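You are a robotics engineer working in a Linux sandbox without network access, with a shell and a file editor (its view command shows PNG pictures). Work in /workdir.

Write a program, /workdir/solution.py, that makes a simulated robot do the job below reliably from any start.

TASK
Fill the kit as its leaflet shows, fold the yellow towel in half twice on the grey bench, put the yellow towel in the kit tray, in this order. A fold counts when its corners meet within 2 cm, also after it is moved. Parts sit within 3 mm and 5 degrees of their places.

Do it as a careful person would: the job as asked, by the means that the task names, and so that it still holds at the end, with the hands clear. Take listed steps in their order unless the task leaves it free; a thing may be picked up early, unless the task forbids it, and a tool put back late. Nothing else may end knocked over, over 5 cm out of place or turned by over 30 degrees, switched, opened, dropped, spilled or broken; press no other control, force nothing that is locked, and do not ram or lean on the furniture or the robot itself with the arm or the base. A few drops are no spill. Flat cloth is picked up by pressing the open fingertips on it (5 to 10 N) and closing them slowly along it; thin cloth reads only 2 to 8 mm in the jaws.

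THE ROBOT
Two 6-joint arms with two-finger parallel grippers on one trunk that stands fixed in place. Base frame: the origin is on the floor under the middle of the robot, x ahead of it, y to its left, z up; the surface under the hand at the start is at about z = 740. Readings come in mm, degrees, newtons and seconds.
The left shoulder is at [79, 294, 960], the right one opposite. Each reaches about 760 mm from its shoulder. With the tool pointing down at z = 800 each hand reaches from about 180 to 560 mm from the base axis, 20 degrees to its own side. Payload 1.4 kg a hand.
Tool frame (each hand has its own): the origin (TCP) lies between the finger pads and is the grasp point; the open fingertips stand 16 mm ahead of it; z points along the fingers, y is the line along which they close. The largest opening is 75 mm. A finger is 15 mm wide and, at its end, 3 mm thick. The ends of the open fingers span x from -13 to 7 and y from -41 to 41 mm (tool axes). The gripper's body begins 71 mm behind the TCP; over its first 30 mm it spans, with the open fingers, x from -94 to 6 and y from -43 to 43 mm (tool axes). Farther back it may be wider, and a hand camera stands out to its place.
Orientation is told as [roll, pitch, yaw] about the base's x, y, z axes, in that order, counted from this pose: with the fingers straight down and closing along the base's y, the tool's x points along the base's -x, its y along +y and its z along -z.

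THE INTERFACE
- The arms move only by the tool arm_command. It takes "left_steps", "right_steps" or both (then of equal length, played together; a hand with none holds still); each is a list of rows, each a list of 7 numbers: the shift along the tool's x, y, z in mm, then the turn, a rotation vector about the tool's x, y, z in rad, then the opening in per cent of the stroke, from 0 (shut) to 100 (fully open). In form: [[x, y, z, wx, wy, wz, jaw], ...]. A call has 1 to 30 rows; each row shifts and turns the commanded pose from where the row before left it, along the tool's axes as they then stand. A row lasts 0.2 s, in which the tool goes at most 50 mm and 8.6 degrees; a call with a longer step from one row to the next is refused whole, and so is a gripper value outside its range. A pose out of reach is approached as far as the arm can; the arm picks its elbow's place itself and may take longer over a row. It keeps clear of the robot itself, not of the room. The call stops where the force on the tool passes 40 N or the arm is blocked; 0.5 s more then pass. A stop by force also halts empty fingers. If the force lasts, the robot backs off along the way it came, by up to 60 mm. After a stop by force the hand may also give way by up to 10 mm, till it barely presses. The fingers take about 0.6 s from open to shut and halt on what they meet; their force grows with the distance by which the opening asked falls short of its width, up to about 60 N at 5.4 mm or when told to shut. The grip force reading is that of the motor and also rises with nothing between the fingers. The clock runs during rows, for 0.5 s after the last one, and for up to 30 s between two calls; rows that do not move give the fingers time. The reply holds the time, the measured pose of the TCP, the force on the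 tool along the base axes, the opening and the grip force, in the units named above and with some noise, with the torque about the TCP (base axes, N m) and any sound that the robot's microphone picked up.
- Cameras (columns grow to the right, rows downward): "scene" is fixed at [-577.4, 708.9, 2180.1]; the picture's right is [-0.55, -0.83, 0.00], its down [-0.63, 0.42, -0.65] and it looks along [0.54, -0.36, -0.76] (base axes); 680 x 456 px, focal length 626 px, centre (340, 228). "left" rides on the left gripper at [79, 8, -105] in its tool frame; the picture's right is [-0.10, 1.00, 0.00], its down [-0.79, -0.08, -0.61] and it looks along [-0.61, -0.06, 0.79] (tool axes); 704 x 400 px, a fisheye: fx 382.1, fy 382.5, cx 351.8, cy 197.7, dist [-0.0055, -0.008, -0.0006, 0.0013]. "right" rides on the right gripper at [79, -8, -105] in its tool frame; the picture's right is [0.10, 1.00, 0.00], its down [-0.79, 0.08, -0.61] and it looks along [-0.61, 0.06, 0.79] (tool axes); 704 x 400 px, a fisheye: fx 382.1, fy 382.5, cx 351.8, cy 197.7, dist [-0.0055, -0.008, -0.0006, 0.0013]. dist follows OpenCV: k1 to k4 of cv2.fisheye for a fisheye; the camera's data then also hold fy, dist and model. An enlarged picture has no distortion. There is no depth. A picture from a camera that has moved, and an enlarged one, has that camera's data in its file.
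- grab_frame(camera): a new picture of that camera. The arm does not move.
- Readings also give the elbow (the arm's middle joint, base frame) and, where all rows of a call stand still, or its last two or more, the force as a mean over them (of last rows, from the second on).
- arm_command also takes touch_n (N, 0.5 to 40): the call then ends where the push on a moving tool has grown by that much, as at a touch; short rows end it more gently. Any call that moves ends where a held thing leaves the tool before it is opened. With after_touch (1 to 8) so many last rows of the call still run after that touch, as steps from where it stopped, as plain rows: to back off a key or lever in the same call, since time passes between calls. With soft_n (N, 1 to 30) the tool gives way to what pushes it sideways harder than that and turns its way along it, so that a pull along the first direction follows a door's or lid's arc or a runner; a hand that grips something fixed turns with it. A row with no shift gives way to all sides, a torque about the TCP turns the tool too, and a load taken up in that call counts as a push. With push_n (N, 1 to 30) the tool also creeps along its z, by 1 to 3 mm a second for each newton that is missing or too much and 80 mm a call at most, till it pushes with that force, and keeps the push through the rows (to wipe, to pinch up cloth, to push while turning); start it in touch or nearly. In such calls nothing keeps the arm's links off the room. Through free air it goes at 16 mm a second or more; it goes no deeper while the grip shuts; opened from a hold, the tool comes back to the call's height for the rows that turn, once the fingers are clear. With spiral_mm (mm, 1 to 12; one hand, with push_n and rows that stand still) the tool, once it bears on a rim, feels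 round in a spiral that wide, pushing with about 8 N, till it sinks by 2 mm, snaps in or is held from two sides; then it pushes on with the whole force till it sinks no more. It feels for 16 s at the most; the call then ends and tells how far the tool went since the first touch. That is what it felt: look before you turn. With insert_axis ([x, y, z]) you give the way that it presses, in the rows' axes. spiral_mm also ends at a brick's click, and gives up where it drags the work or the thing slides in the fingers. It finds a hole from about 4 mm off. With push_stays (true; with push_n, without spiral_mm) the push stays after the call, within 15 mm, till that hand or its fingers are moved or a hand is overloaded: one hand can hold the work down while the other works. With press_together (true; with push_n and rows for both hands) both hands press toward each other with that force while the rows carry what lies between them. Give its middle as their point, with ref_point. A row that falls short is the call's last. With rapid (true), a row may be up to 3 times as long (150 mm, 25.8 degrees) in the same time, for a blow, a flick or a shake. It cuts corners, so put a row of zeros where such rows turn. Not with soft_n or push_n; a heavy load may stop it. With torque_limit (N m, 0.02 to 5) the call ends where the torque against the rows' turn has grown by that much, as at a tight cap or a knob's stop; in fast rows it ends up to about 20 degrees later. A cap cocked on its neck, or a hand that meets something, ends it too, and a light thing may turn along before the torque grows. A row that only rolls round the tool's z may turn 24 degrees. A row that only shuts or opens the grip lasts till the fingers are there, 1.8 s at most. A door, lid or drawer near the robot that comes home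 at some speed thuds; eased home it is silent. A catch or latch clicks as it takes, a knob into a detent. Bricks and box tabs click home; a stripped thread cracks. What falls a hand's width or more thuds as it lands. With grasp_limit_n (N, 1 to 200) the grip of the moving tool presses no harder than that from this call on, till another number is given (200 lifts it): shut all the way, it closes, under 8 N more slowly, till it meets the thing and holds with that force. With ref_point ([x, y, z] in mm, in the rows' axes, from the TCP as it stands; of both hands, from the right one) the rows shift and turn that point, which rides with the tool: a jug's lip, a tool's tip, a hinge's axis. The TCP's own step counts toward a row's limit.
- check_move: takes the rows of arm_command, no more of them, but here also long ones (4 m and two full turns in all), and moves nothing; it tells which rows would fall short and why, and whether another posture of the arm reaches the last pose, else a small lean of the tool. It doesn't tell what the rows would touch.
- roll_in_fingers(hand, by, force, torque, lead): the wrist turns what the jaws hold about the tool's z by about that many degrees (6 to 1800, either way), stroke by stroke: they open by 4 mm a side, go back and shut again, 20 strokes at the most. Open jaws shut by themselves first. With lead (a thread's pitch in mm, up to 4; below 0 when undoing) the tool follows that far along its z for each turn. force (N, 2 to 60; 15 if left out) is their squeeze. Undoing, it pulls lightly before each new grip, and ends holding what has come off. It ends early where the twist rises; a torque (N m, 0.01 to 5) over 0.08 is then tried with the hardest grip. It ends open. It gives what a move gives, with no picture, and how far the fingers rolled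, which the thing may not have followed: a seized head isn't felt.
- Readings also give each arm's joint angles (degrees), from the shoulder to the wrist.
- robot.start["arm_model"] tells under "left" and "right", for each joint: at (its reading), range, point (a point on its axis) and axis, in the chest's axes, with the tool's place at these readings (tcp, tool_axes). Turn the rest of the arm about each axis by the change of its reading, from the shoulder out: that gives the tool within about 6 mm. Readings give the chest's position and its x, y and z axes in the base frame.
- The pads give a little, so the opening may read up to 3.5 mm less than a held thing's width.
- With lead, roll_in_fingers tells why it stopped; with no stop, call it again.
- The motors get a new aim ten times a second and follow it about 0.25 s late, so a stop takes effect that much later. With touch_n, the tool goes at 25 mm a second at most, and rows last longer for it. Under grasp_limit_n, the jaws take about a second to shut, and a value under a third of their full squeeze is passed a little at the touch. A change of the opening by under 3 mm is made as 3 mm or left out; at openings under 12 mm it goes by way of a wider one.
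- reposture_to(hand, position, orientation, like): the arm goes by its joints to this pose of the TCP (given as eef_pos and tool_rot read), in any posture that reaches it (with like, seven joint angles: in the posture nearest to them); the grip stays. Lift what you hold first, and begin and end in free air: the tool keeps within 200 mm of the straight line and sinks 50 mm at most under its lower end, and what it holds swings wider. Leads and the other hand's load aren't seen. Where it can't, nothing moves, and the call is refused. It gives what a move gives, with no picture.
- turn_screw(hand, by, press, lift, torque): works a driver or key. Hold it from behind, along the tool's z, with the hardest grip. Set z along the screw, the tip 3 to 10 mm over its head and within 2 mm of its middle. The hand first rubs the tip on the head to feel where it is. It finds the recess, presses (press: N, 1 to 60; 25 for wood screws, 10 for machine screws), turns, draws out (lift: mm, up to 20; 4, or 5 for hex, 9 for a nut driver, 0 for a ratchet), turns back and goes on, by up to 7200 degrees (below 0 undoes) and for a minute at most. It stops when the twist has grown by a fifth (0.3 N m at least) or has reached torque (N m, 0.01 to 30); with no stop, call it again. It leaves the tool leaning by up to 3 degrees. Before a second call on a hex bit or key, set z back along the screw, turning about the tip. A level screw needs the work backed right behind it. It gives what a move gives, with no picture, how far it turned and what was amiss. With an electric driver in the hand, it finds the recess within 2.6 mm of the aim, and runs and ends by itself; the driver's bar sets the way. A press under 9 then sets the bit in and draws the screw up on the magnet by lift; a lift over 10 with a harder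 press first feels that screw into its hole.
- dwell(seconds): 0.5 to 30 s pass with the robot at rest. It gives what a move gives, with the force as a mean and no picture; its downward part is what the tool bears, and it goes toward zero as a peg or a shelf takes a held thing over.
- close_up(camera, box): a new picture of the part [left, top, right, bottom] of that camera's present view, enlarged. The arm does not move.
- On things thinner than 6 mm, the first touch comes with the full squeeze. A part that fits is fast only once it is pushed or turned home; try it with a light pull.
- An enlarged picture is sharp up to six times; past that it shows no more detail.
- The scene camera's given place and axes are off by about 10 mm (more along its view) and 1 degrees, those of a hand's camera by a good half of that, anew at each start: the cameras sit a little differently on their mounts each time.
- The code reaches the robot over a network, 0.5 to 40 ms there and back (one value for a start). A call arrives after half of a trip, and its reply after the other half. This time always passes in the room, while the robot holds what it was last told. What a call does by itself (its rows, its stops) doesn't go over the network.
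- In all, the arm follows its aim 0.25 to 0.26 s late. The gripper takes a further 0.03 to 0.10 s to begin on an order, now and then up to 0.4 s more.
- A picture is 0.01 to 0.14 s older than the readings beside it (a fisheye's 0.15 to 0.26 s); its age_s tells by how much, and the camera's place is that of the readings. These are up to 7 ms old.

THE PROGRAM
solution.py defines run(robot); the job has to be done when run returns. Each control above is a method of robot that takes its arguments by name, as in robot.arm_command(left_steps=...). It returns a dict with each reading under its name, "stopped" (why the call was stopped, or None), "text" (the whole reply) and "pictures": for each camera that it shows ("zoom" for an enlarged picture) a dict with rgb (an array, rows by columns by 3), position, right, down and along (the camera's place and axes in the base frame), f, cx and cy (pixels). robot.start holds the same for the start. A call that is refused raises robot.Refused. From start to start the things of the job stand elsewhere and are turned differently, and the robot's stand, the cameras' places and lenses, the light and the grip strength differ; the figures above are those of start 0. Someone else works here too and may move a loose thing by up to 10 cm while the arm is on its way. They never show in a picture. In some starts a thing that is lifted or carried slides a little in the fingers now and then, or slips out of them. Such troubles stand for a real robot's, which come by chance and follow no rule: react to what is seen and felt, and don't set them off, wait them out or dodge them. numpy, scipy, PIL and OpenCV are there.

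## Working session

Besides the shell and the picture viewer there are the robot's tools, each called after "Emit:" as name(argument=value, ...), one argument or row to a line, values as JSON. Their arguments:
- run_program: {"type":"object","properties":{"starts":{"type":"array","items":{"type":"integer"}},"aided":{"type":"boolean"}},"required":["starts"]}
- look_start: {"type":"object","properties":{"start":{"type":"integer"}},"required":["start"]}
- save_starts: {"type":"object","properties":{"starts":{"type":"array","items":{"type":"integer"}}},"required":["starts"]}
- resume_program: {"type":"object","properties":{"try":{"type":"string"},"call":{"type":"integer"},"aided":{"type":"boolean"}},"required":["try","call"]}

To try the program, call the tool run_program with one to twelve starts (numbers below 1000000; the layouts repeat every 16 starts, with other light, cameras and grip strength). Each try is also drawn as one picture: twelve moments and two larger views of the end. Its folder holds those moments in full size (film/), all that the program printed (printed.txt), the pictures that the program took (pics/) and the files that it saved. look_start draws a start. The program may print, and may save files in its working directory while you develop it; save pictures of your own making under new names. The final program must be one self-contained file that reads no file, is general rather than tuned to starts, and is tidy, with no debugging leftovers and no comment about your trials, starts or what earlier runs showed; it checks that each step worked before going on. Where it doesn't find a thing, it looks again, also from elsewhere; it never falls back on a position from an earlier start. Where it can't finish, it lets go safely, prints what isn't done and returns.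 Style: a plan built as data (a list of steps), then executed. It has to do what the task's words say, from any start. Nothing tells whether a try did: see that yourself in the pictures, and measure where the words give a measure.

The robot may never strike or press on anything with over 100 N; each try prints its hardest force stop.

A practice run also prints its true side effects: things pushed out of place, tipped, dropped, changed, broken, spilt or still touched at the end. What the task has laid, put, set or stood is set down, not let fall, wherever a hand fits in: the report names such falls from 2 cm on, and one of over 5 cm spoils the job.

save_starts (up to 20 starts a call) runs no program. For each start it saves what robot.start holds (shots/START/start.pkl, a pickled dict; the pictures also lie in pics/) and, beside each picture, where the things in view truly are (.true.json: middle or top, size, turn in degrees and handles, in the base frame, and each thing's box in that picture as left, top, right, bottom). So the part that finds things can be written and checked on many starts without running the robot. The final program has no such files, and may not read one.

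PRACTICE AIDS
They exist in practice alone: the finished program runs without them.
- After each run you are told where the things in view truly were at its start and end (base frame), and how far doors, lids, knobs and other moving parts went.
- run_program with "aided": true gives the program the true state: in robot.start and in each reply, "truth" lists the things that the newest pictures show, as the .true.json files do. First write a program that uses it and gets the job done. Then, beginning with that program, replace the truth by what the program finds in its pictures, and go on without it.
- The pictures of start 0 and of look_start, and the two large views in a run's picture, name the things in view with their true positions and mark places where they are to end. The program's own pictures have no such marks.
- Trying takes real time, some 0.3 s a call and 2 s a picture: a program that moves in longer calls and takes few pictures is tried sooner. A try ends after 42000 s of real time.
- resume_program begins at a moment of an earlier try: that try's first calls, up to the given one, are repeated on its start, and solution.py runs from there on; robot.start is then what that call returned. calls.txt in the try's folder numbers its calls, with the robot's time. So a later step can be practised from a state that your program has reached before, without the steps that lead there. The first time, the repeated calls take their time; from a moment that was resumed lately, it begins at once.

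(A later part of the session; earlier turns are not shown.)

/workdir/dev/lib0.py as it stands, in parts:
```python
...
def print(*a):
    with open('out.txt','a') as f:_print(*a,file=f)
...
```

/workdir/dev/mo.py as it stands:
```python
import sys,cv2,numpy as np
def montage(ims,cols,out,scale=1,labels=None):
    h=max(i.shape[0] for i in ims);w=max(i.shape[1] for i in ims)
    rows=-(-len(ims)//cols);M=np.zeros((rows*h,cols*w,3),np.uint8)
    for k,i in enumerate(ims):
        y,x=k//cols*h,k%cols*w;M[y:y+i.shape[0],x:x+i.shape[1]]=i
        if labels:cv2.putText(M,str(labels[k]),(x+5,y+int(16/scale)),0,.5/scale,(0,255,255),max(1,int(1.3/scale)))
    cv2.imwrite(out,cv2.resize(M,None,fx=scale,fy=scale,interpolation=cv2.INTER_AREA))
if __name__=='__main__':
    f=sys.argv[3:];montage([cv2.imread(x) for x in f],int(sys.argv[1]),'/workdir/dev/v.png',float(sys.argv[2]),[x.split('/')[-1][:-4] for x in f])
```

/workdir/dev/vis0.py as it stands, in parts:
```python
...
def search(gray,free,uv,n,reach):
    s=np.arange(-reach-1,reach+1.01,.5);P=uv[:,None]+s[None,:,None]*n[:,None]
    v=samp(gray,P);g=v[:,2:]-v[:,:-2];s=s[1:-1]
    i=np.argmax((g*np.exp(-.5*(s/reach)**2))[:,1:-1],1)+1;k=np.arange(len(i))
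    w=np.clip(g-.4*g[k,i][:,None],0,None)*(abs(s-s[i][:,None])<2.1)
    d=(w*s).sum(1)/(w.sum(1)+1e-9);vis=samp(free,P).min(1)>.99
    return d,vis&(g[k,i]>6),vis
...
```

Emit:
run_program(
  starts=[75,76,78,79,80,81,82,83,84,85,86,98],
  aided=true,
)

```text
start 75: the program ran to its end; ended at 1182 s after 525 calls; force stops 0; side effects: none; picture: runs/169_start75/film.png
truly, at the start (base frame, mm): red plum stamp middle [572.0, -308.0, 760.0], turned -174.0 degrees; blue wave stamp middle [640.0, -223.0, 760.0], turned 39.0 degrees; green pine stamp middle [423.0, -368.0, 760.0], turned 5.0 degrees; purple iris stamp middle [440.0, -276.0, 760.0], turned 77.0 degrees; red ink jar middle [359.0, -236.0, 760.0], turned 89.0 degrees; blue ink jar middle [669.0, -369.0, 760.0], turned 170.0 degrees; green ink jar middle [510.0, -262.0, 760.0], turned -135.0 degrees; yellow towel middle [484.0, 264.0, 761.0], its own corners [[507.0, 295.0, 741.0], [512.0, 177.0, 745.0], [497.0, 196.0, 800.0], [373.0, 349.0, 741.0]], 26% lying open; grey bench top [635.0, 130.0, 740.0], turned 90.0 degrees; kit tray top [549.0, -55.0, 745.0], turned 90.0 degrees; kit tray middle [495.0, -55.0, 753.0], turned -90.0 degrees
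truly, at the end (base frame, mm): red plum stamp middle [364.0, 20.0, 765.0], turned -90.0 degrees; blue wave stamp middle [364.0, -32.0, 765.0], turned -90.0 degrees; green pine stamp middle [363.0, -84.0, 765.0], turned -90.0 degrees; purple iris stamp middle [363.0, -136.0, 765.0], turned -90.0 degrees; red ink jar middle [415.0, 6.0, 765.0], turned 90.0 degrees; blue ink jar middle [415.0, -58.0, 765.0], turned -176.0 degrees; green ink jar middle [415.0, -122.0, 765.0], turned -120.0 degrees; yellow towel middle [549.0, -65.0, 749.0], its own corners [[627.0, 10.0, 746.0], [617.0, 18.0, 747.0], [621.0, 20.0, 748.0], [617.0, 13.0, 752.0]], 26% lying open; grey bench top [635.0, 130.0, 740.0], turned 90.0 degrees; kit tray top [553.0, -58.0, 745.0], turned 90.0 degrees

start 76: the program ran to its end; ended at 1846 s after 756 calls; force stops 3, the hardest at 62 N; side effects: none; picture: runs/169_start76/film.png
truly, at the start (base frame, mm): red plum stamp middle [544.0, -384.0, 760.0], turned -145.0 degrees; blue wave stamp middle [236.0, -366.0, 760.0], turned -152.0 degrees; green pine stamp middle [437.0, -390.0, 760.0], turned 10.0 degrees; purple iris stamp middle [486.0, -334.0, 760.0], turned -20.0 degrees; red ink jar middle [313.0, -261.0, 760.0], turned 162.0 degrees; blue ink jar middle [334.0, -370.0, 760.0], turned -70.0 degrees; green ink jar middle [480.0, -277.0, 760.0], turned 2.0 degrees; yellow towel middle [368.0, 324.0, 759.0], its own corners [[394.0, 341.0, 741.0], [380.0, 239.0, 746.0], [397.0, 271.0, 793.0], [275.0, 432.0, 741.0]], 26% lying open; grey bench top [535.0, 80.0, 740.0], turned 90.0 degrees; kit tray top [449.0, -105.0, 745.0], turned 90.0 degrees; kit tray middle [395.0, -105.0, 753.0], turned -90.0 degrees
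truly, at the end (base frame, mm): red plum stamp middle [269.0, -321.0, 765.0], turned -90.0 degrees; blue wave stamp middle [267.0, -373.0, 765.0], turned -90.0 degrees; green pine stamp middle [266.0, -426.0, 765.0], turned -91.0 degrees; purple iris stamp middle [266.0, -479.0, 765.0], turned -90.0 degrees; red ink jar middle [319.0, -337.0, 765.0], turned -123.0 degrees; blue ink jar middle [318.0, -400.0, 765.0], turned 4.0 degrees; green ink jar middle [317.0, -465.0, 765.0], turned 91.0 degrees; yellow towel middle [418.0, 52.0, 745.0], its own corners [[286.0, -111.0, 745.0], [496.0, -104.0, 755.0], [455.0, 204.0, 743.0], [284.0, 220.0, 745.0]], 71% lying open; grey bench top [535.0, 80.0, 740.0], turned 90.0 degrees; kit tray top [457.0, -401.0, 745.0], turned 90.0 degrees; kit leaflet middle [728.0, -167.0, 873.0], turned -96.0 degrees; kit tray middle [403.0, -401.0, 753.0], turned -90.0 degrees

start 78: the program ran to its end; ended at 1611 s after 649 calls; force stops 0; side effects: none; picture: runs/169_start78/film.png
truly, at the start (base frame, mm): red plum stamp middle [508.0, -364.0, 760.0], turned 20.0 degrees; blue wave stamp middle [716.0, -202.0, 760.0], turned -113.0 degrees; green pine stamp middle [366.0, -326.0, 760.0], turned -123.0 degrees; purple iris stamp middle [332.0, -246.0, 760.0], turned 19.0 degrees; red ink jar middle [454.0, -298.0, 760.0], turned 61.0 degrees; blue ink jar middle [425.0, -220.0, 760.0], turned 34.0 degrees; green ink jar middle [284.0, -323.0, 760.0], turned 16.0 degrees; yellow towel middle [472.0, 237.0, 761.0], its own corners [[501.0, 253.0, 742.0], [480.0, 156.0, 746.0], [487.0, 171.0, 790.0], [400.0, 325.0, 741.0]], 25% lying open; grey bench top [585.0, 130.0, 740.0], turned 90.0 degrees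; kit tray top [499.0, -55.0, 745.0], turned 90.0 degrees; kit tray middle [445.0, -55.0, 753.0], turned -90.0 degrees; kit leaflet middle [743.0, 60.0, 873.0], turned -88.0 degrees
truly, at the end (base frame, mm): red plum stamp middle [313.0, -320.0, 765.0], turned -90.0 degrees; blue wave stamp middle [313.0, -372.0, 765.0], turned -90.0 degrees; green pine stamp middle [312.0, -424.0, 765.0], turned -90.0 degrees; purple iris stamp middle [312.0, -476.0, 765.0], turned -90.0 degrees; red ink jar middle [364.0, -334.0, 765.0], turned 105.0 degrees; blue ink jar middle [363.0, -398.0, 765.0], turned 4.0 degrees; green ink jar middle [363.0, -462.0, 765.0], turned -45.0 degrees; yellow towel middle [374.0, -11.0, 752.0], its own corners [[371.0, 143.0, 750.0], [481.0, -57.0, 741.0], [481.0, -64.0, 749.0], [310.0, 128.0, 741.0]], 28% lying open; grey bench top [585.0, 130.0, 740.0], turned 90.0 degrees; kit tray top [502.0, -399.0, 745.0], turned 90.0 degrees; kit tray middle [448.0, -398.0, 753.0], turned -90.0 degrees

start 79: the program ran to its end; ended at 1319 s after 578 calls; force stops 0; side effects: none; picture: runs/169_start79/film.png
truly, at the start (base frame, mm): red plum stamp middle [614.0, -334.0, 760.0], turned -79.0 degrees; blue wave stamp middle [350.0, -277.0, 760.0], turned 97.0 degrees; green pine stamp middle [711.0, -236.0, 760.0], turned -129.0 degrees; purple iris stamp middle [368.0, -354.0, 760.0], turned -96.0 degrees; red ink jar middle [537.0, -265.0, 760.0], turned 67.0 degrees; blue ink jar middle [427.0, -309.0, 760.0], turned 27.0 degrees; green ink jar middle [475.0, -469.0, 760.0], turned 50.0 degrees; yellow towel middle [439.0, 262.0, 761.0], its own corners [[463.0, 266.0, 741.0], [458.0, 172.0, 743.0], [462.0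, 208.0, 787.0], [337.0, 334.0, 741.0]], 27% lying open; grey bench top [635.0, 80.0, 740.0], turned 90.0 degrees; kit tray top [549.0, -105.0, 745.0], turned 90.0 degrees; kit tray middle [495.0, -105.0, 753.0], turned -90.0 degrees
truly, at the end (base frame, mm): red plum stamp middle [361.0, -31.0, 765.0], turned -90.0 degrees; blue wave stamp middle [362.0, -83.0, 765.0], turned -90.0 degrees; green pine stamp middle [362.0, -135.0, 765.0], turned -89.0 degrees; purple iris stamp middle [362.0, -188.0, 765.0], turned -90.0 degrees; red ink jar middle [412.0, -45.0, 765.0], turned 112.0 degrees; blue ink jar middle [412.0, -110.0, 765.0], turned 42.0 degrees; green ink jar middle [412.0, -174.0, 765.0], turned -40.0 degrees; yellow towel middle [557.0, -120.0, 749.0], its own corners [[642.0, -53.0, 758.0], [641.0, -55.0, 746.0], [640.0, -48.0, 747.0], [636.0, -47.0, 754.0]], 27% lying open; grey bench top [635.0, 80.0, 740.0], turned 90.0 degrees; kit tray top [552.0, -108.0, 745.0], turned 90.0 degrees

start 80: the program ran to its end; ended at 1738 s after 654 calls; force stops 0; side effects: none; picture: runs/169_start80/film.png
truly, at the start (base frame, mm): red plum stamp middle [372.0, -189.0, 760.0], turned 6.0 degrees; blue wave stamp middle [398.0, -303.0, 760.0], turned 167.0 degrees; green pine stamp middle [606.0, -168.0, 760.0], turned 37.0 degrees; purple iris stamp middle [316.0, -292.0, 760.0], turned 147.0 degrees; red ink jar middle [464.0, -340.0, 760.0], turned 137.0 degrees; blue ink jar middle [444.0, -231.0, 760.0], turned 59.0 degrees; green ink jar middle [509.0, -223.0, 760.0], turned 87.0 degrees; yellow towel middle [476.0, 320.0, 761.0], its own corners [[503.0, 335.0, 741.0], [512.0, 238.0, 748.0], [498.0, 262.0, 789.0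], [377.0, 364.0, 741.0]], 28% lying open; grey bench top [585.0, 180.0, 740.0], turned 90.0 degrees; kit tray top [499.0, -5.0, 745.0], turned 90.0 degrees; kit tray middle [445.0, -5.0, 753.0], turned -90.0 degrees
truly, at the end (base frame, mm): red plum stamp middle [313.0, -277.0, 765.0], turned -91.0 degrees; blue wave stamp middle [313.0, -329.0, 765.0], turned -91.0 degrees; green pine stamp middle [312.0, -381.0, 765.0], turned -91.0 degrees; purple iris stamp middle [311.0, -433.0, 765.0], turned -91.0 degrees; red ink jar middle [365.0, -293.0, 765.0], turned 91.0 degrees; blue ink jar middle [363.0, -356.0, 765.0], turned 42.0 degrees; green ink jar middle [362.0, -421.0, 765.0], turned 85.0 degrees; yellow towel middle [438.0, 39.0, 744.0], its own corners [[326.0, 188.0, 741.0], [302.0, -77.0, 743.0], [554.0, -144.0, 741.0], [603.0, 157.0, 754.0]], 79% lying open; grey bench top [585.0, 180.0, 740.0], turned 90.0 degrees; kit tray top [502.0, -359.0, 745.0], turned 89.0 degrees; kit tray middle [448.0, -358.0, 753.0], turned -91.0 degrees

start 81: the program ran to its end; ended at 1273 s after 544 calls; force stops 0; side effects: none; picture: runs/169_start81/film.png
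truly, at the start (base frame, mm): red plum stamp middle [551.0, -199.0, 760.0], turned -67.0 degrees; blue wave stamp middle [334.0, -167.0, 760.0], turned 156.0 degrees; green pine stamp middle [480.0, -362.0, 760.0], turned -59.0 degrees; purple iris stamp middle [310.0, -283.0, 760.0], turned 82.0 degrees; red ink jar middle [302.0, -226.0, 760.0], turned -63.0 degrees; blue ink jar middle [540.0, -277.0, 760.0], turned -150.0 degrees; green ink jar middle [447.0, -282.0, 760.0], turned 86.0 degrees; yellow towel middle [399.0, 375.0, 759.0], its own corners [[425.0, 394.0, 741.0], [435.0, 286.0, 743.0], [425.0, 311.0, 793.0], [273.0, 464.0, 741.0]], 28% lying open; grey bench top [535.0, 180.0, 740.0], turned 90.0 degrees; kit tray top [449.0, -5.0, 745.0], turned 90.0 degrees; kit tray middle [395.0, -5.0, 753.0], turned -90.0 degrees
truly, at the end (base frame, mm): red plum stamp middle [257.0, 67.0, 765.0], turned -89.0 degrees; blue wave stamp middle [258.0, 15.0, 765.0], turned -89.0 degrees; green pine stamp middle [259.0, -37.0, 765.0], turned -89.0 degrees; purple iris stamp middle [261.0, -89.0, 765.0], turned -89.0 degrees; red ink jar middle [308.0, 54.0, 765.0], turned -132.0 degrees; blue ink jar middle [310.0, -10.0, 765.0], turned -42.0 degrees; green ink jar middle [311.0, -74.0, 765.0], turned 112.0 degrees; yellow towel middle [450.0, 3.0, 749.0], its own corners [[519.0, 87.0, 747.0], [523.0, 83.0, 746.0], [521.0, 84.0, 753.0], [520.0, 87.0, 748.0]], 26% lying open; grey bench top [535.0, 180.0, 740.0], turned 90.0 degrees; kit tray top [449.0, -6.0, 745.0], turned 91.0 degrees

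start 82: the program ran to its end; ended at 1348 s after 541 calls; force stops 0; side effects: none; picture: runs/169_start82/film.png
truly, at the start (base frame, mm): red plum stamp middle [108.0, -607.0, 760.0], turned -100.0 degrees; blue wave stamp middle [163.0, -573.0, 760.0], turned -99.0 degrees; green pine stamp middle [55.0, -700.0, 760.0], turned -9.0 degrees; purple iris stamp middle [230.0, -596.0, 760.0], turned 93.0 degrees; red ink jar middle [49.0, -541.0, 760.0], turned 155.0 degrees; blue ink jar middle [270.0, -676.0, 760.0], turned 75.0 degrees; green ink jar middle [122.0, -505.0, 760.0], turned -170.0 degrees; yellow towel middle [475.0, -167.0, 760.0], its own corners [[499.0, -188.0, 742.0], [404.0, -223.0, 752.0], [433.0, -208.0, 785.0], [522.0, -24.0, 741.0]], 28% lying open; grey bench top [470.0, -357.0, 740.0], turned 45.0 degrees; kit tray top [279.0, -427.0, 745.0], turned 45.0 degrees; kit tray middle [240.0, -389.0, 753.0], turned -135.0 degrees
truly, at the end (base frame, mm): red plum stamp middle [-36.0, -491.0, 765.0], turned -135.0 degrees; blue wave stamp middle [-73.0, -528.0, 765.0], turned -135.0 degrees; green pine stamp middle [-109.0, -565.0, 765.0], turned -135.0 degrees; purple iris stamp middle [-148.0, -601.0, 765.0], turned -135.0 degrees; red ink jar middle [-10.0, -538.0, 765.0], turned 175.0 degrees; blue ink jar middle [-55.0, -582.0, 765.0], turned 116.0 degrees; green ink jar middle [-102.0, -628.0, 765.0], turned -97.0 degrees; yellow towel middle [482.0, -173.0, 741.0], its own corners [[621.0, 9.0, 741.0], [675.0, -302.0, 741.0], [347.0, -354.0, 745.0], [289.0, -43.0, 743.0]], 100% lying open; grey bench top [470.0, -357.0, 740.0], turned 45.0 degrees; kit tray top [43.0, -680.0, 745.0], turned 45.0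 degrees; kit tray middle [4.0, -642.0, 753.0], turned -135.0 degrees; kit leaflet middle [576.0, -563.0, 873.0], turned -136.0 degrees

start 83: the program ran to its end; ended at 1769 s after 797 calls; force stops 0; side effects: none; picture: runs/169_start83/film.png
truly, at the start (base frame, mm): red plum stamp middle [469.0, -462.0, 760.0], turned 153.0 degrees; blue wave stamp middle [343.0, -427.0, 760.0], turned -110.0 degrees; green pine stamp middle [434.0, -355.0, 760.0], turned -116.0 degrees; purple iris stamp middle [275.0, -371.0, 760.0], turned -157.0 degrees; red ink jar middle [602.0, -404.0, 760.0], turned 125.0 degrees; blue ink jar middle [350.0, -339.0, 760.0], turned 105.0 degrees; green ink jar middle [608.0, -285.0, 760.0], turned 156.0 degrees; yellow towel middle [365.0, 190.0, 760.0], its own corners [[384.0, 218.0, 741.0], [400.0, 116.0, 745.0], [392.0, 127.0, 783.0], [249.0, 248.0, 741.0]], 27% lying open; grey bench top [535.0, 30.0, 740.0], turned 90.0 degrees; kit tray top [449.0, -155.0, 745.0], turned 90.0 degrees; kit tray middle [395.0, -155.0, 753.0], turned -90.0 degrees
truly, at the end (base frame, mm): red plum stamp middle [257.0, -82.0, 765.0], turned -89.0 degrees; blue wave stamp middle [258.0, -134.0, 765.0], turned -89.0 degrees; green pine stamp middle [258.0, -186.0, 765.0], turned -89.0 degrees; purple iris stamp middle [259.0, -239.0, 765.0], turned -90.0 degrees; red ink jar middle [308.0, -95.0, 765.0], turned -96.0 degrees; green ink jar middle [310.0, -224.0, 765.0], turned -175.0 degrees; yellow towel middle [446.0, -163.0, 749.0], its own corners [[523.0, -92.0, 746.0], [513.0, -80.0, 748.0], [517.0, -81.0, 749.0], [523.0, -87.0, 749.0]], 27% lying open; grey bench top [535.0, 30.0, 740.0], turned 90.0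 degrees; kit tray top [448.0, -158.0, 745.0], turned 91.0 degrees

start 84: the program ran to its end; ended at 1505 s after 653 calls; force stops 0; side effects: none; picture: runs/169_start84/film.png
truly, at the start (base frame, mm): red plum stamp middle [222.0, -255.0, 760.0], turned -29.0 degrees; blue wave stamp middle [512.0, -288.0, 760.0], turned -136.0 degrees; green pine stamp middle [409.0, -389.0, 760.0], turned -167.0 degrees; purple iris stamp middle [223.0, -311.0, 760.0], turned 173.0 degrees; red ink jar middle [353.0, -318.0, 760.0], turned -147.0 degrees; blue ink jar middle [319.0, -389.0, 760.0], turned -154.0 degrees; green ink jar middle [565.0, -317.0, 760.0], turned -4.0 degrees; yellow towel middle [437.0, 305.0, 761.0], its own corners [[471.0, 307.0, 741.0], [433.0, 221.0, 749.0], [431.0, 230.0, 781.0], [374.0, 445.0, 741.0]], 29% lying open; grey bench top [535.0, 80.0, 740.0], turned 90.0 degrees; kit tray top [449.0, -105.0, 745.0], turned 90.0 degrees; kit tray middle [395.0, -105.0, 753.0], turned -90.0 degrees; kit leaflet middle [736.0, -17.0, 873.0], turned -90.0 degrees
truly, at the end (base frame, mm): red plum stamp middle [262.0, -318.0, 765.0], turned -91.0 degrees; blue wave stamp middle [261.0, -370.0, 765.0], turned -90.0 degrees; green pine stamp middle [261.0, -421.0, 765.0], turned -91.0 degrees; purple iris stamp middle [260.0, -473.0, 765.0], turned -90.0 degrees; red ink jar middle [312.0, -332.0, 765.0], turned -118.0 degrees; blue ink jar middle [312.0, -396.0, 765.0], turned 175.0 degrees; green ink jar middle [311.0, -459.0, 765.0], turned 72.0 degrees; yellow towel middle [330.0, 38.0, 752.0], its own corners [[292.0, 244.0, 741.0], [476.0, 60.0, 743.0], [317.0, -156.0, 745.0], [327.0, -19.0, 741.0]], 37%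 lying open; kit tray top [451.0, -396.0, 745.0], turned 90.0 degrees; kit tray middle [397.0, -396.0, 753.0], turned -90.0 degrees

start 85: the program ran to its end; ended at 1657 s after 646 calls; force stops 0; side effects: none; picture: runs/169_start85/film.png
truly, at the start (base frame, mm): red plum stamp middle [360.0, -205.0, 760.0], turned 173.0 degrees; blue wave stamp middle [273.0, -396.0, 760.0], turned -114.0 degrees; green pine stamp middle [244.0, -330.0, 760.0], turned 126.0 degrees; purple iris stamp middle [524.0, -206.0, 760.0], turned -83.0 degrees; red ink jar middle [461.0, -218.0, 760.0], turned -39.0 degrees; blue ink jar middle [389.0, -298.0, 760.0], turned 16.0 degrees; green ink jar middle [490.0, -306.0, 760.0], turned -45.0 degrees; yellow towel middle [417.0, 367.0, 758.0], its own corners [[447.0, 371.0, 741.0], [404.0, 270.0, 746.0], [405.0, 291.0, 772.0], [363.0, 505.0, 741.0]], 28% lying open; grey bench top [535.0, 130.0, 740.0], turned 90.0 degrees; kit tray top [449.0, -55.0, 745.0], turned 90.0 degrees; kit tray middle [395.0, -55.0, 753.0], turned -90.0 degrees; kit leaflet middle [687.0, 28.0, 873.0], turned -88.0 degrees
truly, at the end (base frame, mm): red plum stamp middle [264.0, -317.0, 765.0], turned -90.0 degrees; blue wave stamp middle [264.0, -369.0, 765.0], turned -90.0 degrees; green pine stamp middle [262.0, -420.0, 765.0], turned -90.0 degrees; purple iris stamp middle [262.0, -473.0, 765.0], turned -91.0 degrees; red ink jar middle [315.0, -332.0, 765.0], turned -130.0 degrees; blue ink jar middle [314.0, -396.0, 765.0], turned -1.0 degrees; green ink jar middle [313.0, -459.0, 765.0], turned -31.0 degrees; yellow towel middle [400.0, 56.0, 742.0], its own corners [[249.0, -107.0, 745.0], [546.0, -119.0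, 742.0], [561.0, 218.0, 743.0], [249.0, 222.0, 757.0]], 99% lying open; grey bench top [535.0, 130.0, 740.0], turned 90.0 degrees; kit tray top [453.0, -397.0, 745.0], turned 89.0 degrees; kit tray middle [399.0, -397.0, 753.0], turned -91.0 degrees

start 86: the program ran to its end; ended at 1477 s after 659 calls; force stops 0; side effects: none; picture: runs/169_start86/film.png
truly, at the start (base frame, mm): red plum stamp middle [323.0, -384.0, 760.0], turned 69.0 degrees; blue wave stamp middle [600.0, -374.0, 760.0], turned -72.0 degrees; green pine stamp middle [373.0, -404.0, 760.0], turned 176.0 degrees; purple iris stamp middle [329.0, -480.0, 760.0], turned 167.0 degrees; red ink jar middle [482.0, -445.0, 760.0], turned 16.0 degrees; blue ink jar middle [387.0, -516.0, 760.0], turned 17.0 degrees; green ink jar middle [554.0, -443.0, 760.0], turned 67.0 degrees; yellow towel middle [415.0, 136.0, 760.0], its own corners [[443.0, 154.0, 741.0], [408.0, 50.0, 752.0], [431.0, 61.0, 792.0], [341.0, 261.0, 741.0]], 26% lying open; grey bench top [585.0, -20.0, 740.0], turned 90.0 degrees; kit tray top [499.0, -205.0, 745.0], turned 90.0 degrees; kit tray middle [445.0, -205.0, 753.0], turned -90.0 degrees
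truly, at the end (base frame, mm): red plum stamp middle [309.0, -131.0, 765.0], turned -89.0 degrees; blue wave stamp middle [310.0, -183.0, 765.0], turned -89.0 degrees; green pine stamp middle [311.0, -234.0, 765.0], turned -89.0 degrees; purple iris stamp middle [311.0, -288.0, 765.0], turned -89.0 degrees; red ink jar middle [360.0, -144.0, 765.0], turned 31.0 degrees; blue ink jar middle [361.0, -207.0, 765.0], turned 32.0 degrees; green ink jar middle [362.0, -273.0, 765.0], turned 115.0 degrees; yellow towel middle [502.0, -201.0, 749.0], its own corners [[578.0, -121.0, 747.0], [578.0, -128.0, 746.0], [579.0, -127.0, 753.0], [576.0, -120.0, 749.0]], 26% lying open; grey bench top [585.0, -20.0, 740.0], turned 90.0 degrees; kit tray top [500.0, -206.0, 745.0], turned 91.0 degrees

start 98: the program ran to its end; ended at 1576 s after 622 calls; force stops 0; side effects: none; picture: runs/169_start98/film.png
truly, at the start (base frame, mm): red plum stamp middle [108.0, -607.0, 760.0], turned -100.0 degrees; blue wave stamp middle [163.0, -573.0, 760.0], turned -99.0 degrees; green pine stamp middle [55.0, -700.0, 760.0], turned -9.0 degrees; purple iris stamp middle [230.0, -596.0, 760.0], turned 93.0 degrees; red ink jar middle [49.0, -541.0, 760.0], turned 155.0 degrees; blue ink jar middle [270.0, -676.0, 760.0], turned 75.0 degrees; green ink jar middle [122.0, -505.0, 760.0], turned -170.0 degrees; yellow towel middle [475.0, -167.0, 760.0], its own corners [[499.0, -188.0, 742.0], [404.0, -223.0, 752.0], [433.0, -208.0, 785.0], [522.0, -24.0, 741.0]], 28% lying open; grey bench top [470.0, -357.0, 740.0], turned 45.0 degrees; kit tray top [279.0, -427.0, 745.0], turned 45.0 degrees; kit tray middle [240.0, -389.0, 753.0], turned -135.0 degrees
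truly, at the end (base frame, mm): red plum stamp middle [-38.0, -493.0, 765.0], turned -136.0 degrees; blue wave stamp middle [-75.0, -529.0, 765.0], turned -136.0 degrees; green pine stamp middle [-113.0, -565.0, 765.0], turned -136.0 degrees; purple iris stamp middle [-151.0, -601.0, 765.0], turned -136.0 degrees; red ink jar middle [-14.0, -540.0, 765.0], turned 105.0 degrees; blue ink jar middle [-59.0, -584.0, 765.0], turned -22.0 degrees; green ink jar middle [-106.0, -627.0, 765.0], turned -179.0 degrees; yellow towel middle [383.0, -97.0, 752.0], its own corners [[462.0, -126.0, 741.0], [453.0, 1.0, 741.0], [522.0, -99.0, 744.0], [384.0, -209.0, 750.0]], 35% lying open; grey bench top [470.0, -357.0, 740.0], turned 45.0 degrees; kit tray top [37.0, -684.0, 745.0], turned 44.0 degrees; kit tray middle [-1.0, -645.0, 753.0], turned -136.0 degrees; kit leaflet middle [551.0, -531.0, 873.0], turned -128.0 degrees
```

```bash
cd /workdir; python3 sm.py ^169
```

```text
169_start75 .26 T .5 H249 .67 H270 .78 S232x320/36 S311x328/8 U F1@441(156x336/4 e3,4) F2@484(92x159/5 e18) TRAY@502(165x160/7 e14) t1859
169_start76 .25 T .46 H164 .66 Rb Rb Rb Rb Rb Rb R x Rb Rb Rb Rb Rb Rb Rb Rb Rb Rb Rb Rb R STOP@321: x Rb Rb Rb Rb Rb Rb Rb Rb Rb Rb x Rb <<340:fingers did not catch the cloth>> .63 Rb Rb Rb Rb Rb Rb x Rb Rb Rb Rb Rb Rb Rb Rb Rb R STOP@378: x Rb Rb Rb Rb Rb Rb STOP@389: Rb Rb Rb x Rb <<396:fingers did not catch the cloth>> .65 H238 .8 H249 .71 H266 .84 S312x334/9 Rb S313x331/8 FLIP H268 <<538:the towel does not lie flat>> .74 H264 .87 S303x334/19 S299x335/10 FLIP H260 <<625:the towel does not lie flat>> .72 H262 .72 H259 .72 S269x323/18 S286x325/20 S302x330/27 FLIP H259 <<755:the towel does not lie flat>> t2922
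169_start78 .25 T .46 H277 .46 H203 .77 H231 .75 S324x306/8 S331x307/15 S329x312/7 FLIP H258 <<447:the towel does not lie flat>> .75 H247 .83 S294x304/26 S322x312/8 S325x314/7 F1@563(166x317/7 e9,24) <<586:doubled towel no ridge has risen>> F1@591(167x302/14 e8,26) <<592:the towel's corners do not meet>> .47 H196 .3 T .27 <<648:648: FAIL spread the towel CAP>> t2728
169_start79 .28 T .47 R H233 .74 S267x302/52 S266x302/45 <<369:the towel does not lie flat>> .73 H244 .82 S309x315/7 S321x312/8 S322x314/6 S326x313/6 F1@492(168x315/4 e2,8) F2@537(86x167/5 e23) TRAY@556(161x172/7 e13) t1985
169_start80 .28 T .47 H228 .66 H251 .61 H243 .75 H242 .8 S329x314/16 S328x314/16 FLIP H230 <<407:the towel does not lie flat>> .68 H243 .9 S305x312/12 S323x314/8 S330x311/8 S331x314/9 FLIP H248 <<523:the towel does not lie flat>> .7 H247 .77 S284x306/19 S309x305/18 S314x310/10 FLIP H248 <<620:the towel does not lie flat>> .71 H254 .78 t2823
169_start81 .29 T .59 H275 .76 S310x336/28 S287x335/21 S293x332/21 FLIP H266 <<352:the towel does not lie flat>> .74 H261 .83 S300x325/19 S302x327/15 S308x332/8 F1@462(157x338/4 e3,6) F2@502(108x157/3 e12) TRAY@520(169x158/4 e7) t1950
169_start82 .22 T .43 H365 .55 H227 .79 S266x290/27 S326x305/11 <<427:not get where they were sent>> .95 H242 .8 S247x301/19 S323x299/57 S328x314/9 S330x314/7 IndexError: index -1 is out of bounds for axis 0 with size 0 t1856
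169_start83 .27 T .57 H254 .7 H260 .74 S222x329/14 S226x326/11 S230x331/10 S225x329/13 S230x332/12 <<567:the towel does not lie flat>> .73 H257 .84 S237x325/32 S291x331/29 S288x333/12 S300x332/7 S304x334/6 F1@710(159x336/4 e4,4) F2@757(89x158/7 e24) TRAY@775(170x158/6 e18) t2461
169_start84 .31 T .4 H219 .62 H246 .76 S278x337/26 S304x321/13 S316x333/5 U F1@431(157x335/3 e2,4) F2@475(91x172/12 e50) <<479:the towel's corners do not meet>> .27 T .29 T .34 H221 .32 T .4 H258 .56 H322 .36 <<652:652: FAIL spread the towel CAP>> t2887
169_start85 .27 T .51 H246 .57 H208 .82 S308x334/14 S307x332/11 FLIP H257 <<381:the towel does not lie flat>> .73 H264 .73 S249x323/19 S267x331/10 S285x333/12 FLIP H259 <<478:the towel does not lie flat>> .68 H266 .83 S315x333/12 S315x334/11 FLIP H262 <<562:the towel does not lie flat>> .74 H263 .81 S297x330/16 S308x332/10 S311x333/10 t2704
169_start86 Rb .27 T .42 H261 .46 H253 .49 H305 .5 T .39 H227 .68 H246 .77 S305x331/9 S312x331/10 F1@573(158x333/7 e6,7) F2@616(164x158/3 e22) TRAY@635(170x158/4 e9) t2457
169_start98 .24 T .41 H217 .59 H200 .51 H235 .78 S281x304/30 S317x297/19 S328x312/10 S330x311/6 F1@492(166x320/25 e11,53) <<493:the towel's corners do not meet>> .49 H221 .28 T .31 T .3 T .32 T .34 <<621:621: FAIL spread the towel CAP>> t2712
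```

```bash
cd /workdir && for s in 85 80; do echo == $s; grep -E "slacks|FLIP|shape|thin" runs/169_start$s/out.txt | cut -c1-190; done
```

```text
== 85
258: shape 0.27 [9. 430.] -39 [236. 135.] 40 [[52,426,1],[9,325,6],[10,346,32],[-32,560,1]]
279: shape 0.51 [98. 293.] -127 [277. 251.] 56 [[56,272,1],[113,104,3],[26,351,1],[96,465,1]]
306: shape 0.57 [54. 150.] 152 [254. 272.] 48 [[66,233,1],[96,-48,1],[-124,88,2],[-14,245,1]]
333: shape 0.82 [46. 78.] -3 [260. 328.] 46 [[165,-98,1],[-142,-35,1],[-75,251,1],[159,215,1]]
334: slacks [52.5 38.8] [-9, -11, 16, -16]
346: shape 0.97 [23. 98.] -3 [308. 334.] 14 [-1, 6, 16, 7] [[167,-76,1],[-148,-61,2],[-132,261,1],[159,237,1]]
346: slacks [13.6 11.] [-11, -13, 25, -15]
362: shape 0.97 [16. 102.] 0 [307. 332.] 11 [-2, 4, 16, 7] [[170,-65,1],[-147,-64,2],[-139,263,1],[148,250,1]]
362: slacks [14.6 11.8] [-14, -14, 19, -14]
362: FLIP
370: STOP stopped in row 12 left hand: the held thing left the tool; the commanded pose is now the measured one
387: shape 0.73 [47. 111.] -2 [234. 334.] 10 [11, 4, 3, 13] [[-5,-42,6],[156,-61,1],[168,275,1],[-61,261,12]]
411: shape 0.73 [13. 129.] 170 [230. 331.] 11 [-9, 14, 4, 6] [[-130,-17,1],[94,-49,10],[158,270,13],[-65,292,20]]
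412: slacks [44.5 70.8] [-12, 4, -15, -15]
427: shape 0.76 [-1. 127.] 172 [249. 323.] 19 [6, 0, 17, -6] [[-126,-25,1],[105,-53,8],[145,265,2],[-113,289,20]]
427: slacks [65.8 40.2] [-13, 3, -12, -17]
442: shape 0.84 [-8. 111.] 174 [267. 331.] 10 [-3, 14, -2, 7] [[-159,-52,1],[110,-65,1],[145,266,1],[-122,270,19]]
442: slacks [21.8 49.6] [-15, 6, -13, 6]
458: shape 0.91 [3. 115.] 179 [285. 333.] 12 [1, 2, 7, 3] [[-139,-51,1],[142,-57,1],[155,276,1],[-137,272,19]]
458: slacks [22.8 19.9] [-14, 1, -12, -13]
458: FLIP
466: STOP stopped in row 9 left hand: the held thing left the tool; the commanded pose is now the measured one
467: STOP stopped in row 3 right hand: the held thing left the tool; the commanded pose is now the measured one
484: shape 0.68 [40. 115.] 167 [216. 333.] 7 [2, 5, 3, 4] [[69,-40,25],[-103,-26,1],[-27,302,1],[119,238,21]]
492: STOP stopped in row 10 right hand: the held thing left the tool; the commanded pose is now the measured one
511: shape 0.83 [42. 119.] 7 [266. 333.] 13 [3, 7, 18, 1] [[188,-33,1],[-78,-56,1],[-110,274,1],[130,277,1]]
512: slacks [46.9 33.2] [-14, -11, 12, -14]
528: shape 0.99 [12. 114.] 6 [315. 333.] 12 [1, 6, 15, 4] [[182,-37,1],[-130,-70,1],[-158,266,3],[131,275,1]]
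528: slacks [10.2 4.1] [-15, -14, 15, -15]
543: shape 0.99 [8. 114.] 5 [315. 334.] 11 [0, 7, 14, 5] [[175,-40,1],[-137,-70,1],[-163,266,2],[130,274,1]]
543: slacks [7.8 5.9] [-14, -13, 14, -12]
543: FLIP
567: shape 0.74 [61. 108.] 0 [234. 335.] 6 [7, 4, 1, 7] [[-8,-44,4],[176,-61,1],[175,278,1],[-51,255,7]]
592: shape 0.81 [20. 126.] 172 [263. 330.] 13 [-3, 17, 7, 18] [[-128,-21,7],[119,-45,1],[166,283,5],[-73,291,18]]
593: slacks [31.9 64.5] [-16, 8, -10, -8]
611: shape 0.93 [13. 115.] 175 [297. 330.] 16 [2, -5, 10, 10] [[-134,-38,6],[135,-65,1],[174,269,3],[-131,286,17]]
611: slacks [20.5 13.] [-14, -10, -11, -14]
628: shape 0.97 [11. 112.] 178 [308. 332.] 10 [1, 5, 7, 7] [[-145,-49,4],[147,-66,1],[172,270,3],[-135,277,17]]
628: slacks [7.6 11.2] [-15, -4, -8, -14]
644: shape 0.98 [5. 112.] 178 [311. 333.] 10 [1, 4, 10, 5] [[-146,-52,5],[151,-64,2],[166,273,3],[-146,277,17]]
644: slacks [7.6 6.4] [-15, -3, -8, -12]
== 80
232: shape 0.28 [10. 320.] -8 [240. 143.] 39 [[58,340,1],[67,243,8],[53,267,49],[-68,369,1]]
253: shape 0.47 [40. 255.] -152 [229. 298.] 92 [[48,216,1],[70,74,3],[-136,329,1],[63,390,2]]
281: shape 0.66 [17. 46.] -1 [259. 304.] 45 [[43,-47,1],[-115,-109,3],[-116,197,1],[116,160,1]]
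305: shape 0.61 [19. 59.] 155 [258. 294.] 51 [[51,169,2],[88,-119,1],[-164,-17,1],[1,188,1]]
313: STOP stopped in row 12 right hand: the held thing left the tool; the commanded pose is now the measured one
331: shape 0.75 [-21. 106.] 21 [267. 314.] 46 [[46,298,1],[157,4,1],[-84,-98,4],[-123,168,4]]
339: STOP stopped in row 10 left hand: the held thing left the tool; the commanded pose is now the measured one
340: STOP stopped in row 3 right hand: the held thing left the tool; the commanded pose is now the measured one
355: shape 0.8 [-22. 48.] 178 [282. 313.] 24 [1, 31, 3, 27] [[123,201,6],[89,-106,1],[-165,-106,5],[-125,168,1]]
356: slacks [35.8 87.2] [-17, 29, -11, -16]
372: shape 0.97 [-14. 57.] -179 [329. 314.] 16 [5, 20, 8, 2] [[145,211,10],[155,-101,1],[-171,-101,6],[-151,180,1]]
372: slacks [10.4 20.3] [-14, 27, -11, -13]
389: shape 0.97 [-16. 58.] -179 [328. 314.] 16 [4, 20, 7, -5] [[143,213,12],[154,-100,1],[-172,-101,6],[-153,180,1]]
389: slacks [9.2 14.7] [-14, 25, -12, -14]
389: FLIP
413: shape 0.68 [-11. 76.] -179 [229. 312.] 22 [13, 5, 2, -19] [[-125,230,1],[-121,-87,1],[83,-91,7],[58,198,2]]
421: STOP stopped in row 9 left hand: the held thing left the tool; the commanded pose is now the measured one
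437: shape 0.9 [-0. 48.] 2 [311. 316.] 28 [9, 7, 9, 33] [[-125,196,1],[-149,-110,1],[153,-108,1],[135,196,21]]
438: slacks [27.6 48.6] [-11, -12, -6, -4]
454: shape 0.9 [-12. 62.] 1 [305. 312.] 12 [-1, 0, 18, 5] [[-166,213,1],[-168,-97,2],[145,-95,1],[121,205,21]]
454: slacks [32.8 21.8] [-14, -13, 6, -12]
469: shape 0.96 [-11. 64.] 0 [323. 314.] 8 [0, 2, 5, 11] [[-167,217,1],[-174,-100,2],[152,-97,1],[137,208,21]]
469: slacks [7.7 16.1] [-13, -12, -9, -12]
486: shape 0.97 [-8. 57.] 0 [330. 311.] 8 [4, -2, 10, 2] [[-174,215,1],[-173,-100,2],[156,-108,1],[146,198,20]]
486: slacks [12.8 -0.7] [-14, -13, -8, -14]
504: shape 0.98 [-7. 55.] 1 [331. 314.] 9 [2, 1, 13, 2] [[-177,209,1],[-167,-108,2],[162,-104,1],[146,204,20]]
504: slacks [11.9 -1.2] [-14, -13, 0, -14]
504: FLIP
512: STOP stopped in row 10 right hand: the held thing left the tool; the commanded pose is now the measured one
532: shape 0.7 [-34. 55.] -5 [235. 313.] 12 [1, 4, 2, 6] [[94,204,4],[68,-114,1],[-159,-91,4],[-96,174,7]]
539: STOP stopped in row 11 left hand: the held thing left the tool; the commanded pose is now the measured one
559: shape 0.77 [-15. 55.] 179 [283. 310.] 42 [[133,204,4],[103,-85,1],[-161,-103,2],[-127,190,1]]
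560: slacks [35.9 79.8] [-10, -4, -14, 13]
572: shape 0.83 [17. 41.] -177 [284. 306.] 19 [1, 2, 7, 3] [[159,195,5],[188,-81,1],[-112,-120,1],[-125,170,1]]
572: slacks [43.7 40.6] [-16, 2, -14, 29]
587: shape 0.89 [-2. 41.] 176 [309. 305.] 18 [0, 4, 15, 2] [[163,183,4],[152,-112,1],[-149,-105,2],[-139,188,1]]
587: slacks [34.2 24.4] [-14, 5, -14, -12]
602: shape 0.93 [-3. 46.] -180 [314. 310.] 10 [-3, 12, 2, 8] [[162,202,4],[167,-94,1],[-160,-113,2],[-141,185,1]]
602: slacks [10.6 31.5] [-14, 8, -15, -5]
602: FLIP
629: shape 0.71 [-6. 83.] 161 [242. 315.] 22 [29, 2, 5, -15] [[-63,271,1],[-170,-23,1],[60,-106,2],[78,182,2]]
653: shape 0.78 [11. 42.] -11 [265. 311.] 20 [13, 4, 10, 7] [[-119,193,1],[-143,-72,3],[109,-139,1],[158,162,14]]
```

```bash
cd /workdir/dev && python3 v10.py 7 0.5 169/85 169/80 | tail -3
```

```text
(no output)
```

View /workdir/dev/v.png

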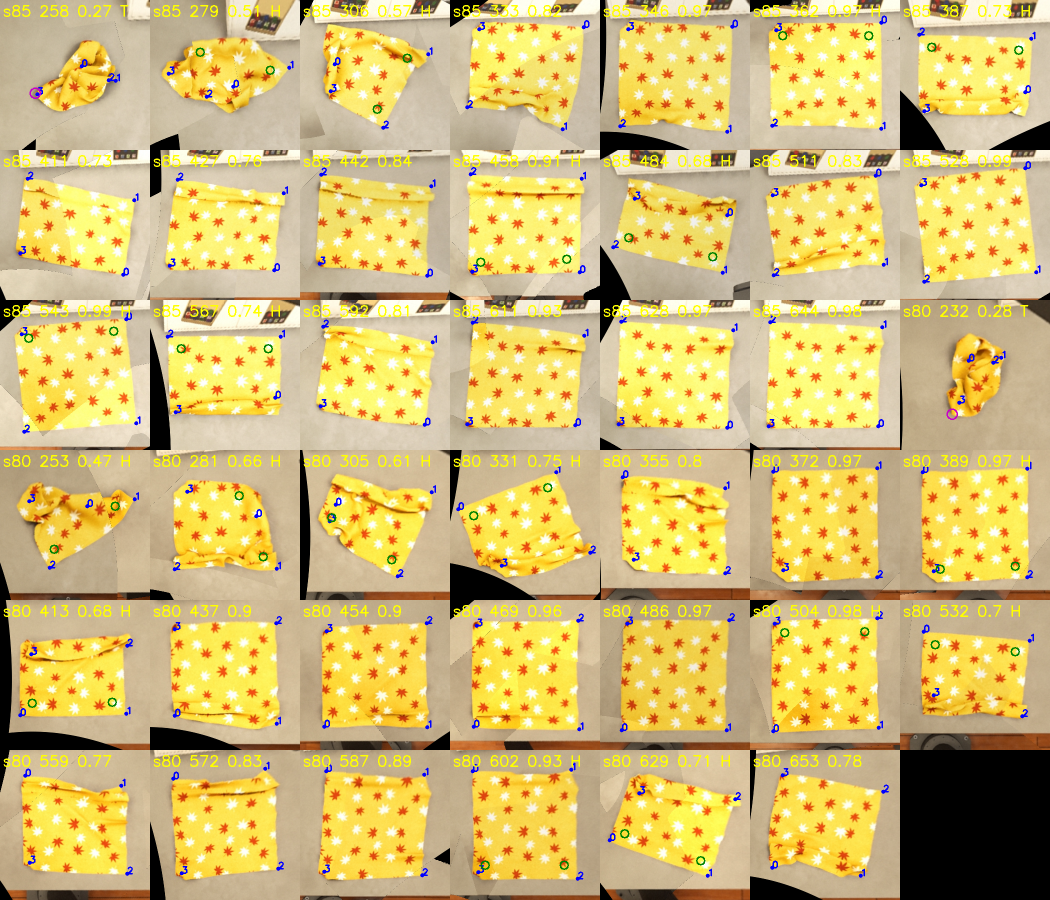

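```bash
cd /workdir && cat > dev/w14.py <<'EOF'
import sys,os,re,numpy as np
for r in sorted(os.listdir('/workdir/runs')):
    if not re.search(sys.argv[1],r) or not os.path.exists(f'/workdir/runs/{r}/out.txt'):continue
    out=[];c=None;pend=False
    for l in open(f'/workdir/runs/{r}/out.txt'):
        w=l.split()
        if len(w)<2:continue
        if w[1]=='shape' and w[-1].startswith('[['):
            c=np.array(eval(w[-1]));sh=float(w[2])
            if sh>.93:
                # offset of each corner from the rectangle fitted to the others
                m=re.search(r'\[(-?\d+)\. +(-?\d+)\.\] (-?\d+) \[(\d+)\. +(\d+)\.\]',l);x,y,a,p,q=map(float,m.groups());a=np.radians(a)
                d=(c[:,:2]-[x,y])@np.array([[np.cos(a),-np.sin(a)],[np.sin(a),np.cos(a)]]);ins=(np.array([p,q])/2-abs(d)).sum(1)/2**.5
                t='['+' '.join('%d/%d'%(z,i) if z>6 or i>12 else '.' for z,i in zip(c[:,2],ins))+']'
                if out and out[-1][0]=='[':out[-1]=t
                else:out.append(t)
        elif w[1]=='trail' and c is not None:
            tip=np.array([float(v) for v in re.findall(r'\[(-?[\d.]+) +(-?[\d.]+)\]',l)[0]]);d=np.hypot(*(c[:,:2]-tip).T)
            out.append('T%s'%(d.argmin() if d.min()<25 else '-'));pend=True
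        elif w[1]=='pinch' and pend:out[-1]+='(%s)'%w[-1];pend=False
        elif w[1]=='pair':out.append('H')
        elif w[1]=='uncurl':out.append('U')
        elif w[1]=='F1':out.append('F')
    print(r.replace('_start','/'),''.join(out))
EOF
python3 dev/w14.py '^16[0-9]'
```

```text
160/0 [. . . 1/43]HF
161/0 [. . . 1/45]HH[. . . 17/5]
162/0 [. . . 1/44]HH[. . 14/7 22/15]H[. . . 20/11]U[. . . 20/9]U[. . . 21/15]U[. . . 24/30]U[. . 7/4 24/30]
163/0 UUUUU[. . . .]
165/32 T-(3.2)HHHT1(3.4)HHHT1(3.2)HHH[. 9/0 . .]
165/33 T3(7.0)H[. . . 7/-7]H[. . . 9/-1]F
165/35 T3(3.4)HHH[. 14/-1 . .]F
165/36 T3(2.7)HHHT1(3.1)HH[. . . .]U[7/-1 1/26 . .]F
165/37 T3(4.0)HHHT3(3.0)HHH[7/0 15/0 . .]H[9/2 14/-1 . .]H
165/38 T3(3.4)HHHT1(2.9)HH[. . . .]F
165/39 T3(11.2)HHHT1(13.9)T1(3.4)H[. . . 8/2]UUHHH[. . . .]
165/40 T3(2.9)HHHHHH[. . . 15/8]F
165/41 T3(3.0)HH[. . . .]FHHHT3(3.0)HH[1/13 . . .]F
165/42 T3(2.5)HHH[. 1/24 . .]HHHH[. . . .]U[. . . .]F
165/45 T-(22.2)HHH[. . . 1/31]HHHH[. . . 17/9]F
165/46 T3(2.9)H[. 1/14 . 11/3]H[12/19 . . 10/1]H[7/8 . . 10/3]F
167/64 T-(3.4)HH[. . . 1/22]HH[. . 11/1 17/9]U[. . . 17/8]F
167/65 T3(7.0)HHHH[. . . 1/21]HH[. . . 15/9]FHH
167/66 
167/67 T3(3.6)HHHHH
167/68 T-(15.2)HHH[. 10/3 . .]F
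167/69 T3(3.1)HH[12/3 . . .]F
167/70 T3(11.4)H[. . . .]FH[. . . .]FHH
167/71 T3(3.6)HHHT1(3.2)HHHT0(12.3)
167/72 T-(14.4)T-(14.4)HHHH[. 21/11 7/-4 15/0]F
167/73 T3(2.5)HHHHT1(2.5)HT2(0.0)HT2(3.5)H
167/74 T3(2.8)HHH[. . . .]F
167/77 T-(10.5)HT2(7.5)HHHT2(17.4)HHH
168/66 
168/82 
169/75 T3(2.8)HH[. . . 9/-5]U[. . . .]F
169/76 T3(3.2)HHHHHH[. 1/17 . 1/15]HH[. 18/33 . 9/-4]HHHH
169/78 T-(2.8)HHH[. . . 12/0]HH[. 14/4 . .]FHT-(8.4)
169/79 T3(3.1)HH[. 8/1 . .]F
169/80 T-(3.3)HHHH[12/5 . . 1/43]HH[. . . 20/14]HHHH
169/81 T3(3.4)HHH[. . . 13/1]F
169/82 T3(9.0)HH[. . 7/7 .]H[. . . .]
169/83 T3(2.9)HHH[. . . .]F
169/84 T-(17.7)HH[. 9/1 . .]U[. . . .]FT-(10.5)T-(3.6)HT0(4.5)HH
169/85 T3(3.4)HH[. . . 1/27]HHHH[. . . 1/28]HH[. . . 17/4]
169/86 T3(2.5)HHHT-(8.7)HH[. . . .]F
169/98 T3(3.0)HHH[. . . 12/0]FHT2(12.9)T-(3.0)T-(4.2)T-(15.6)
```

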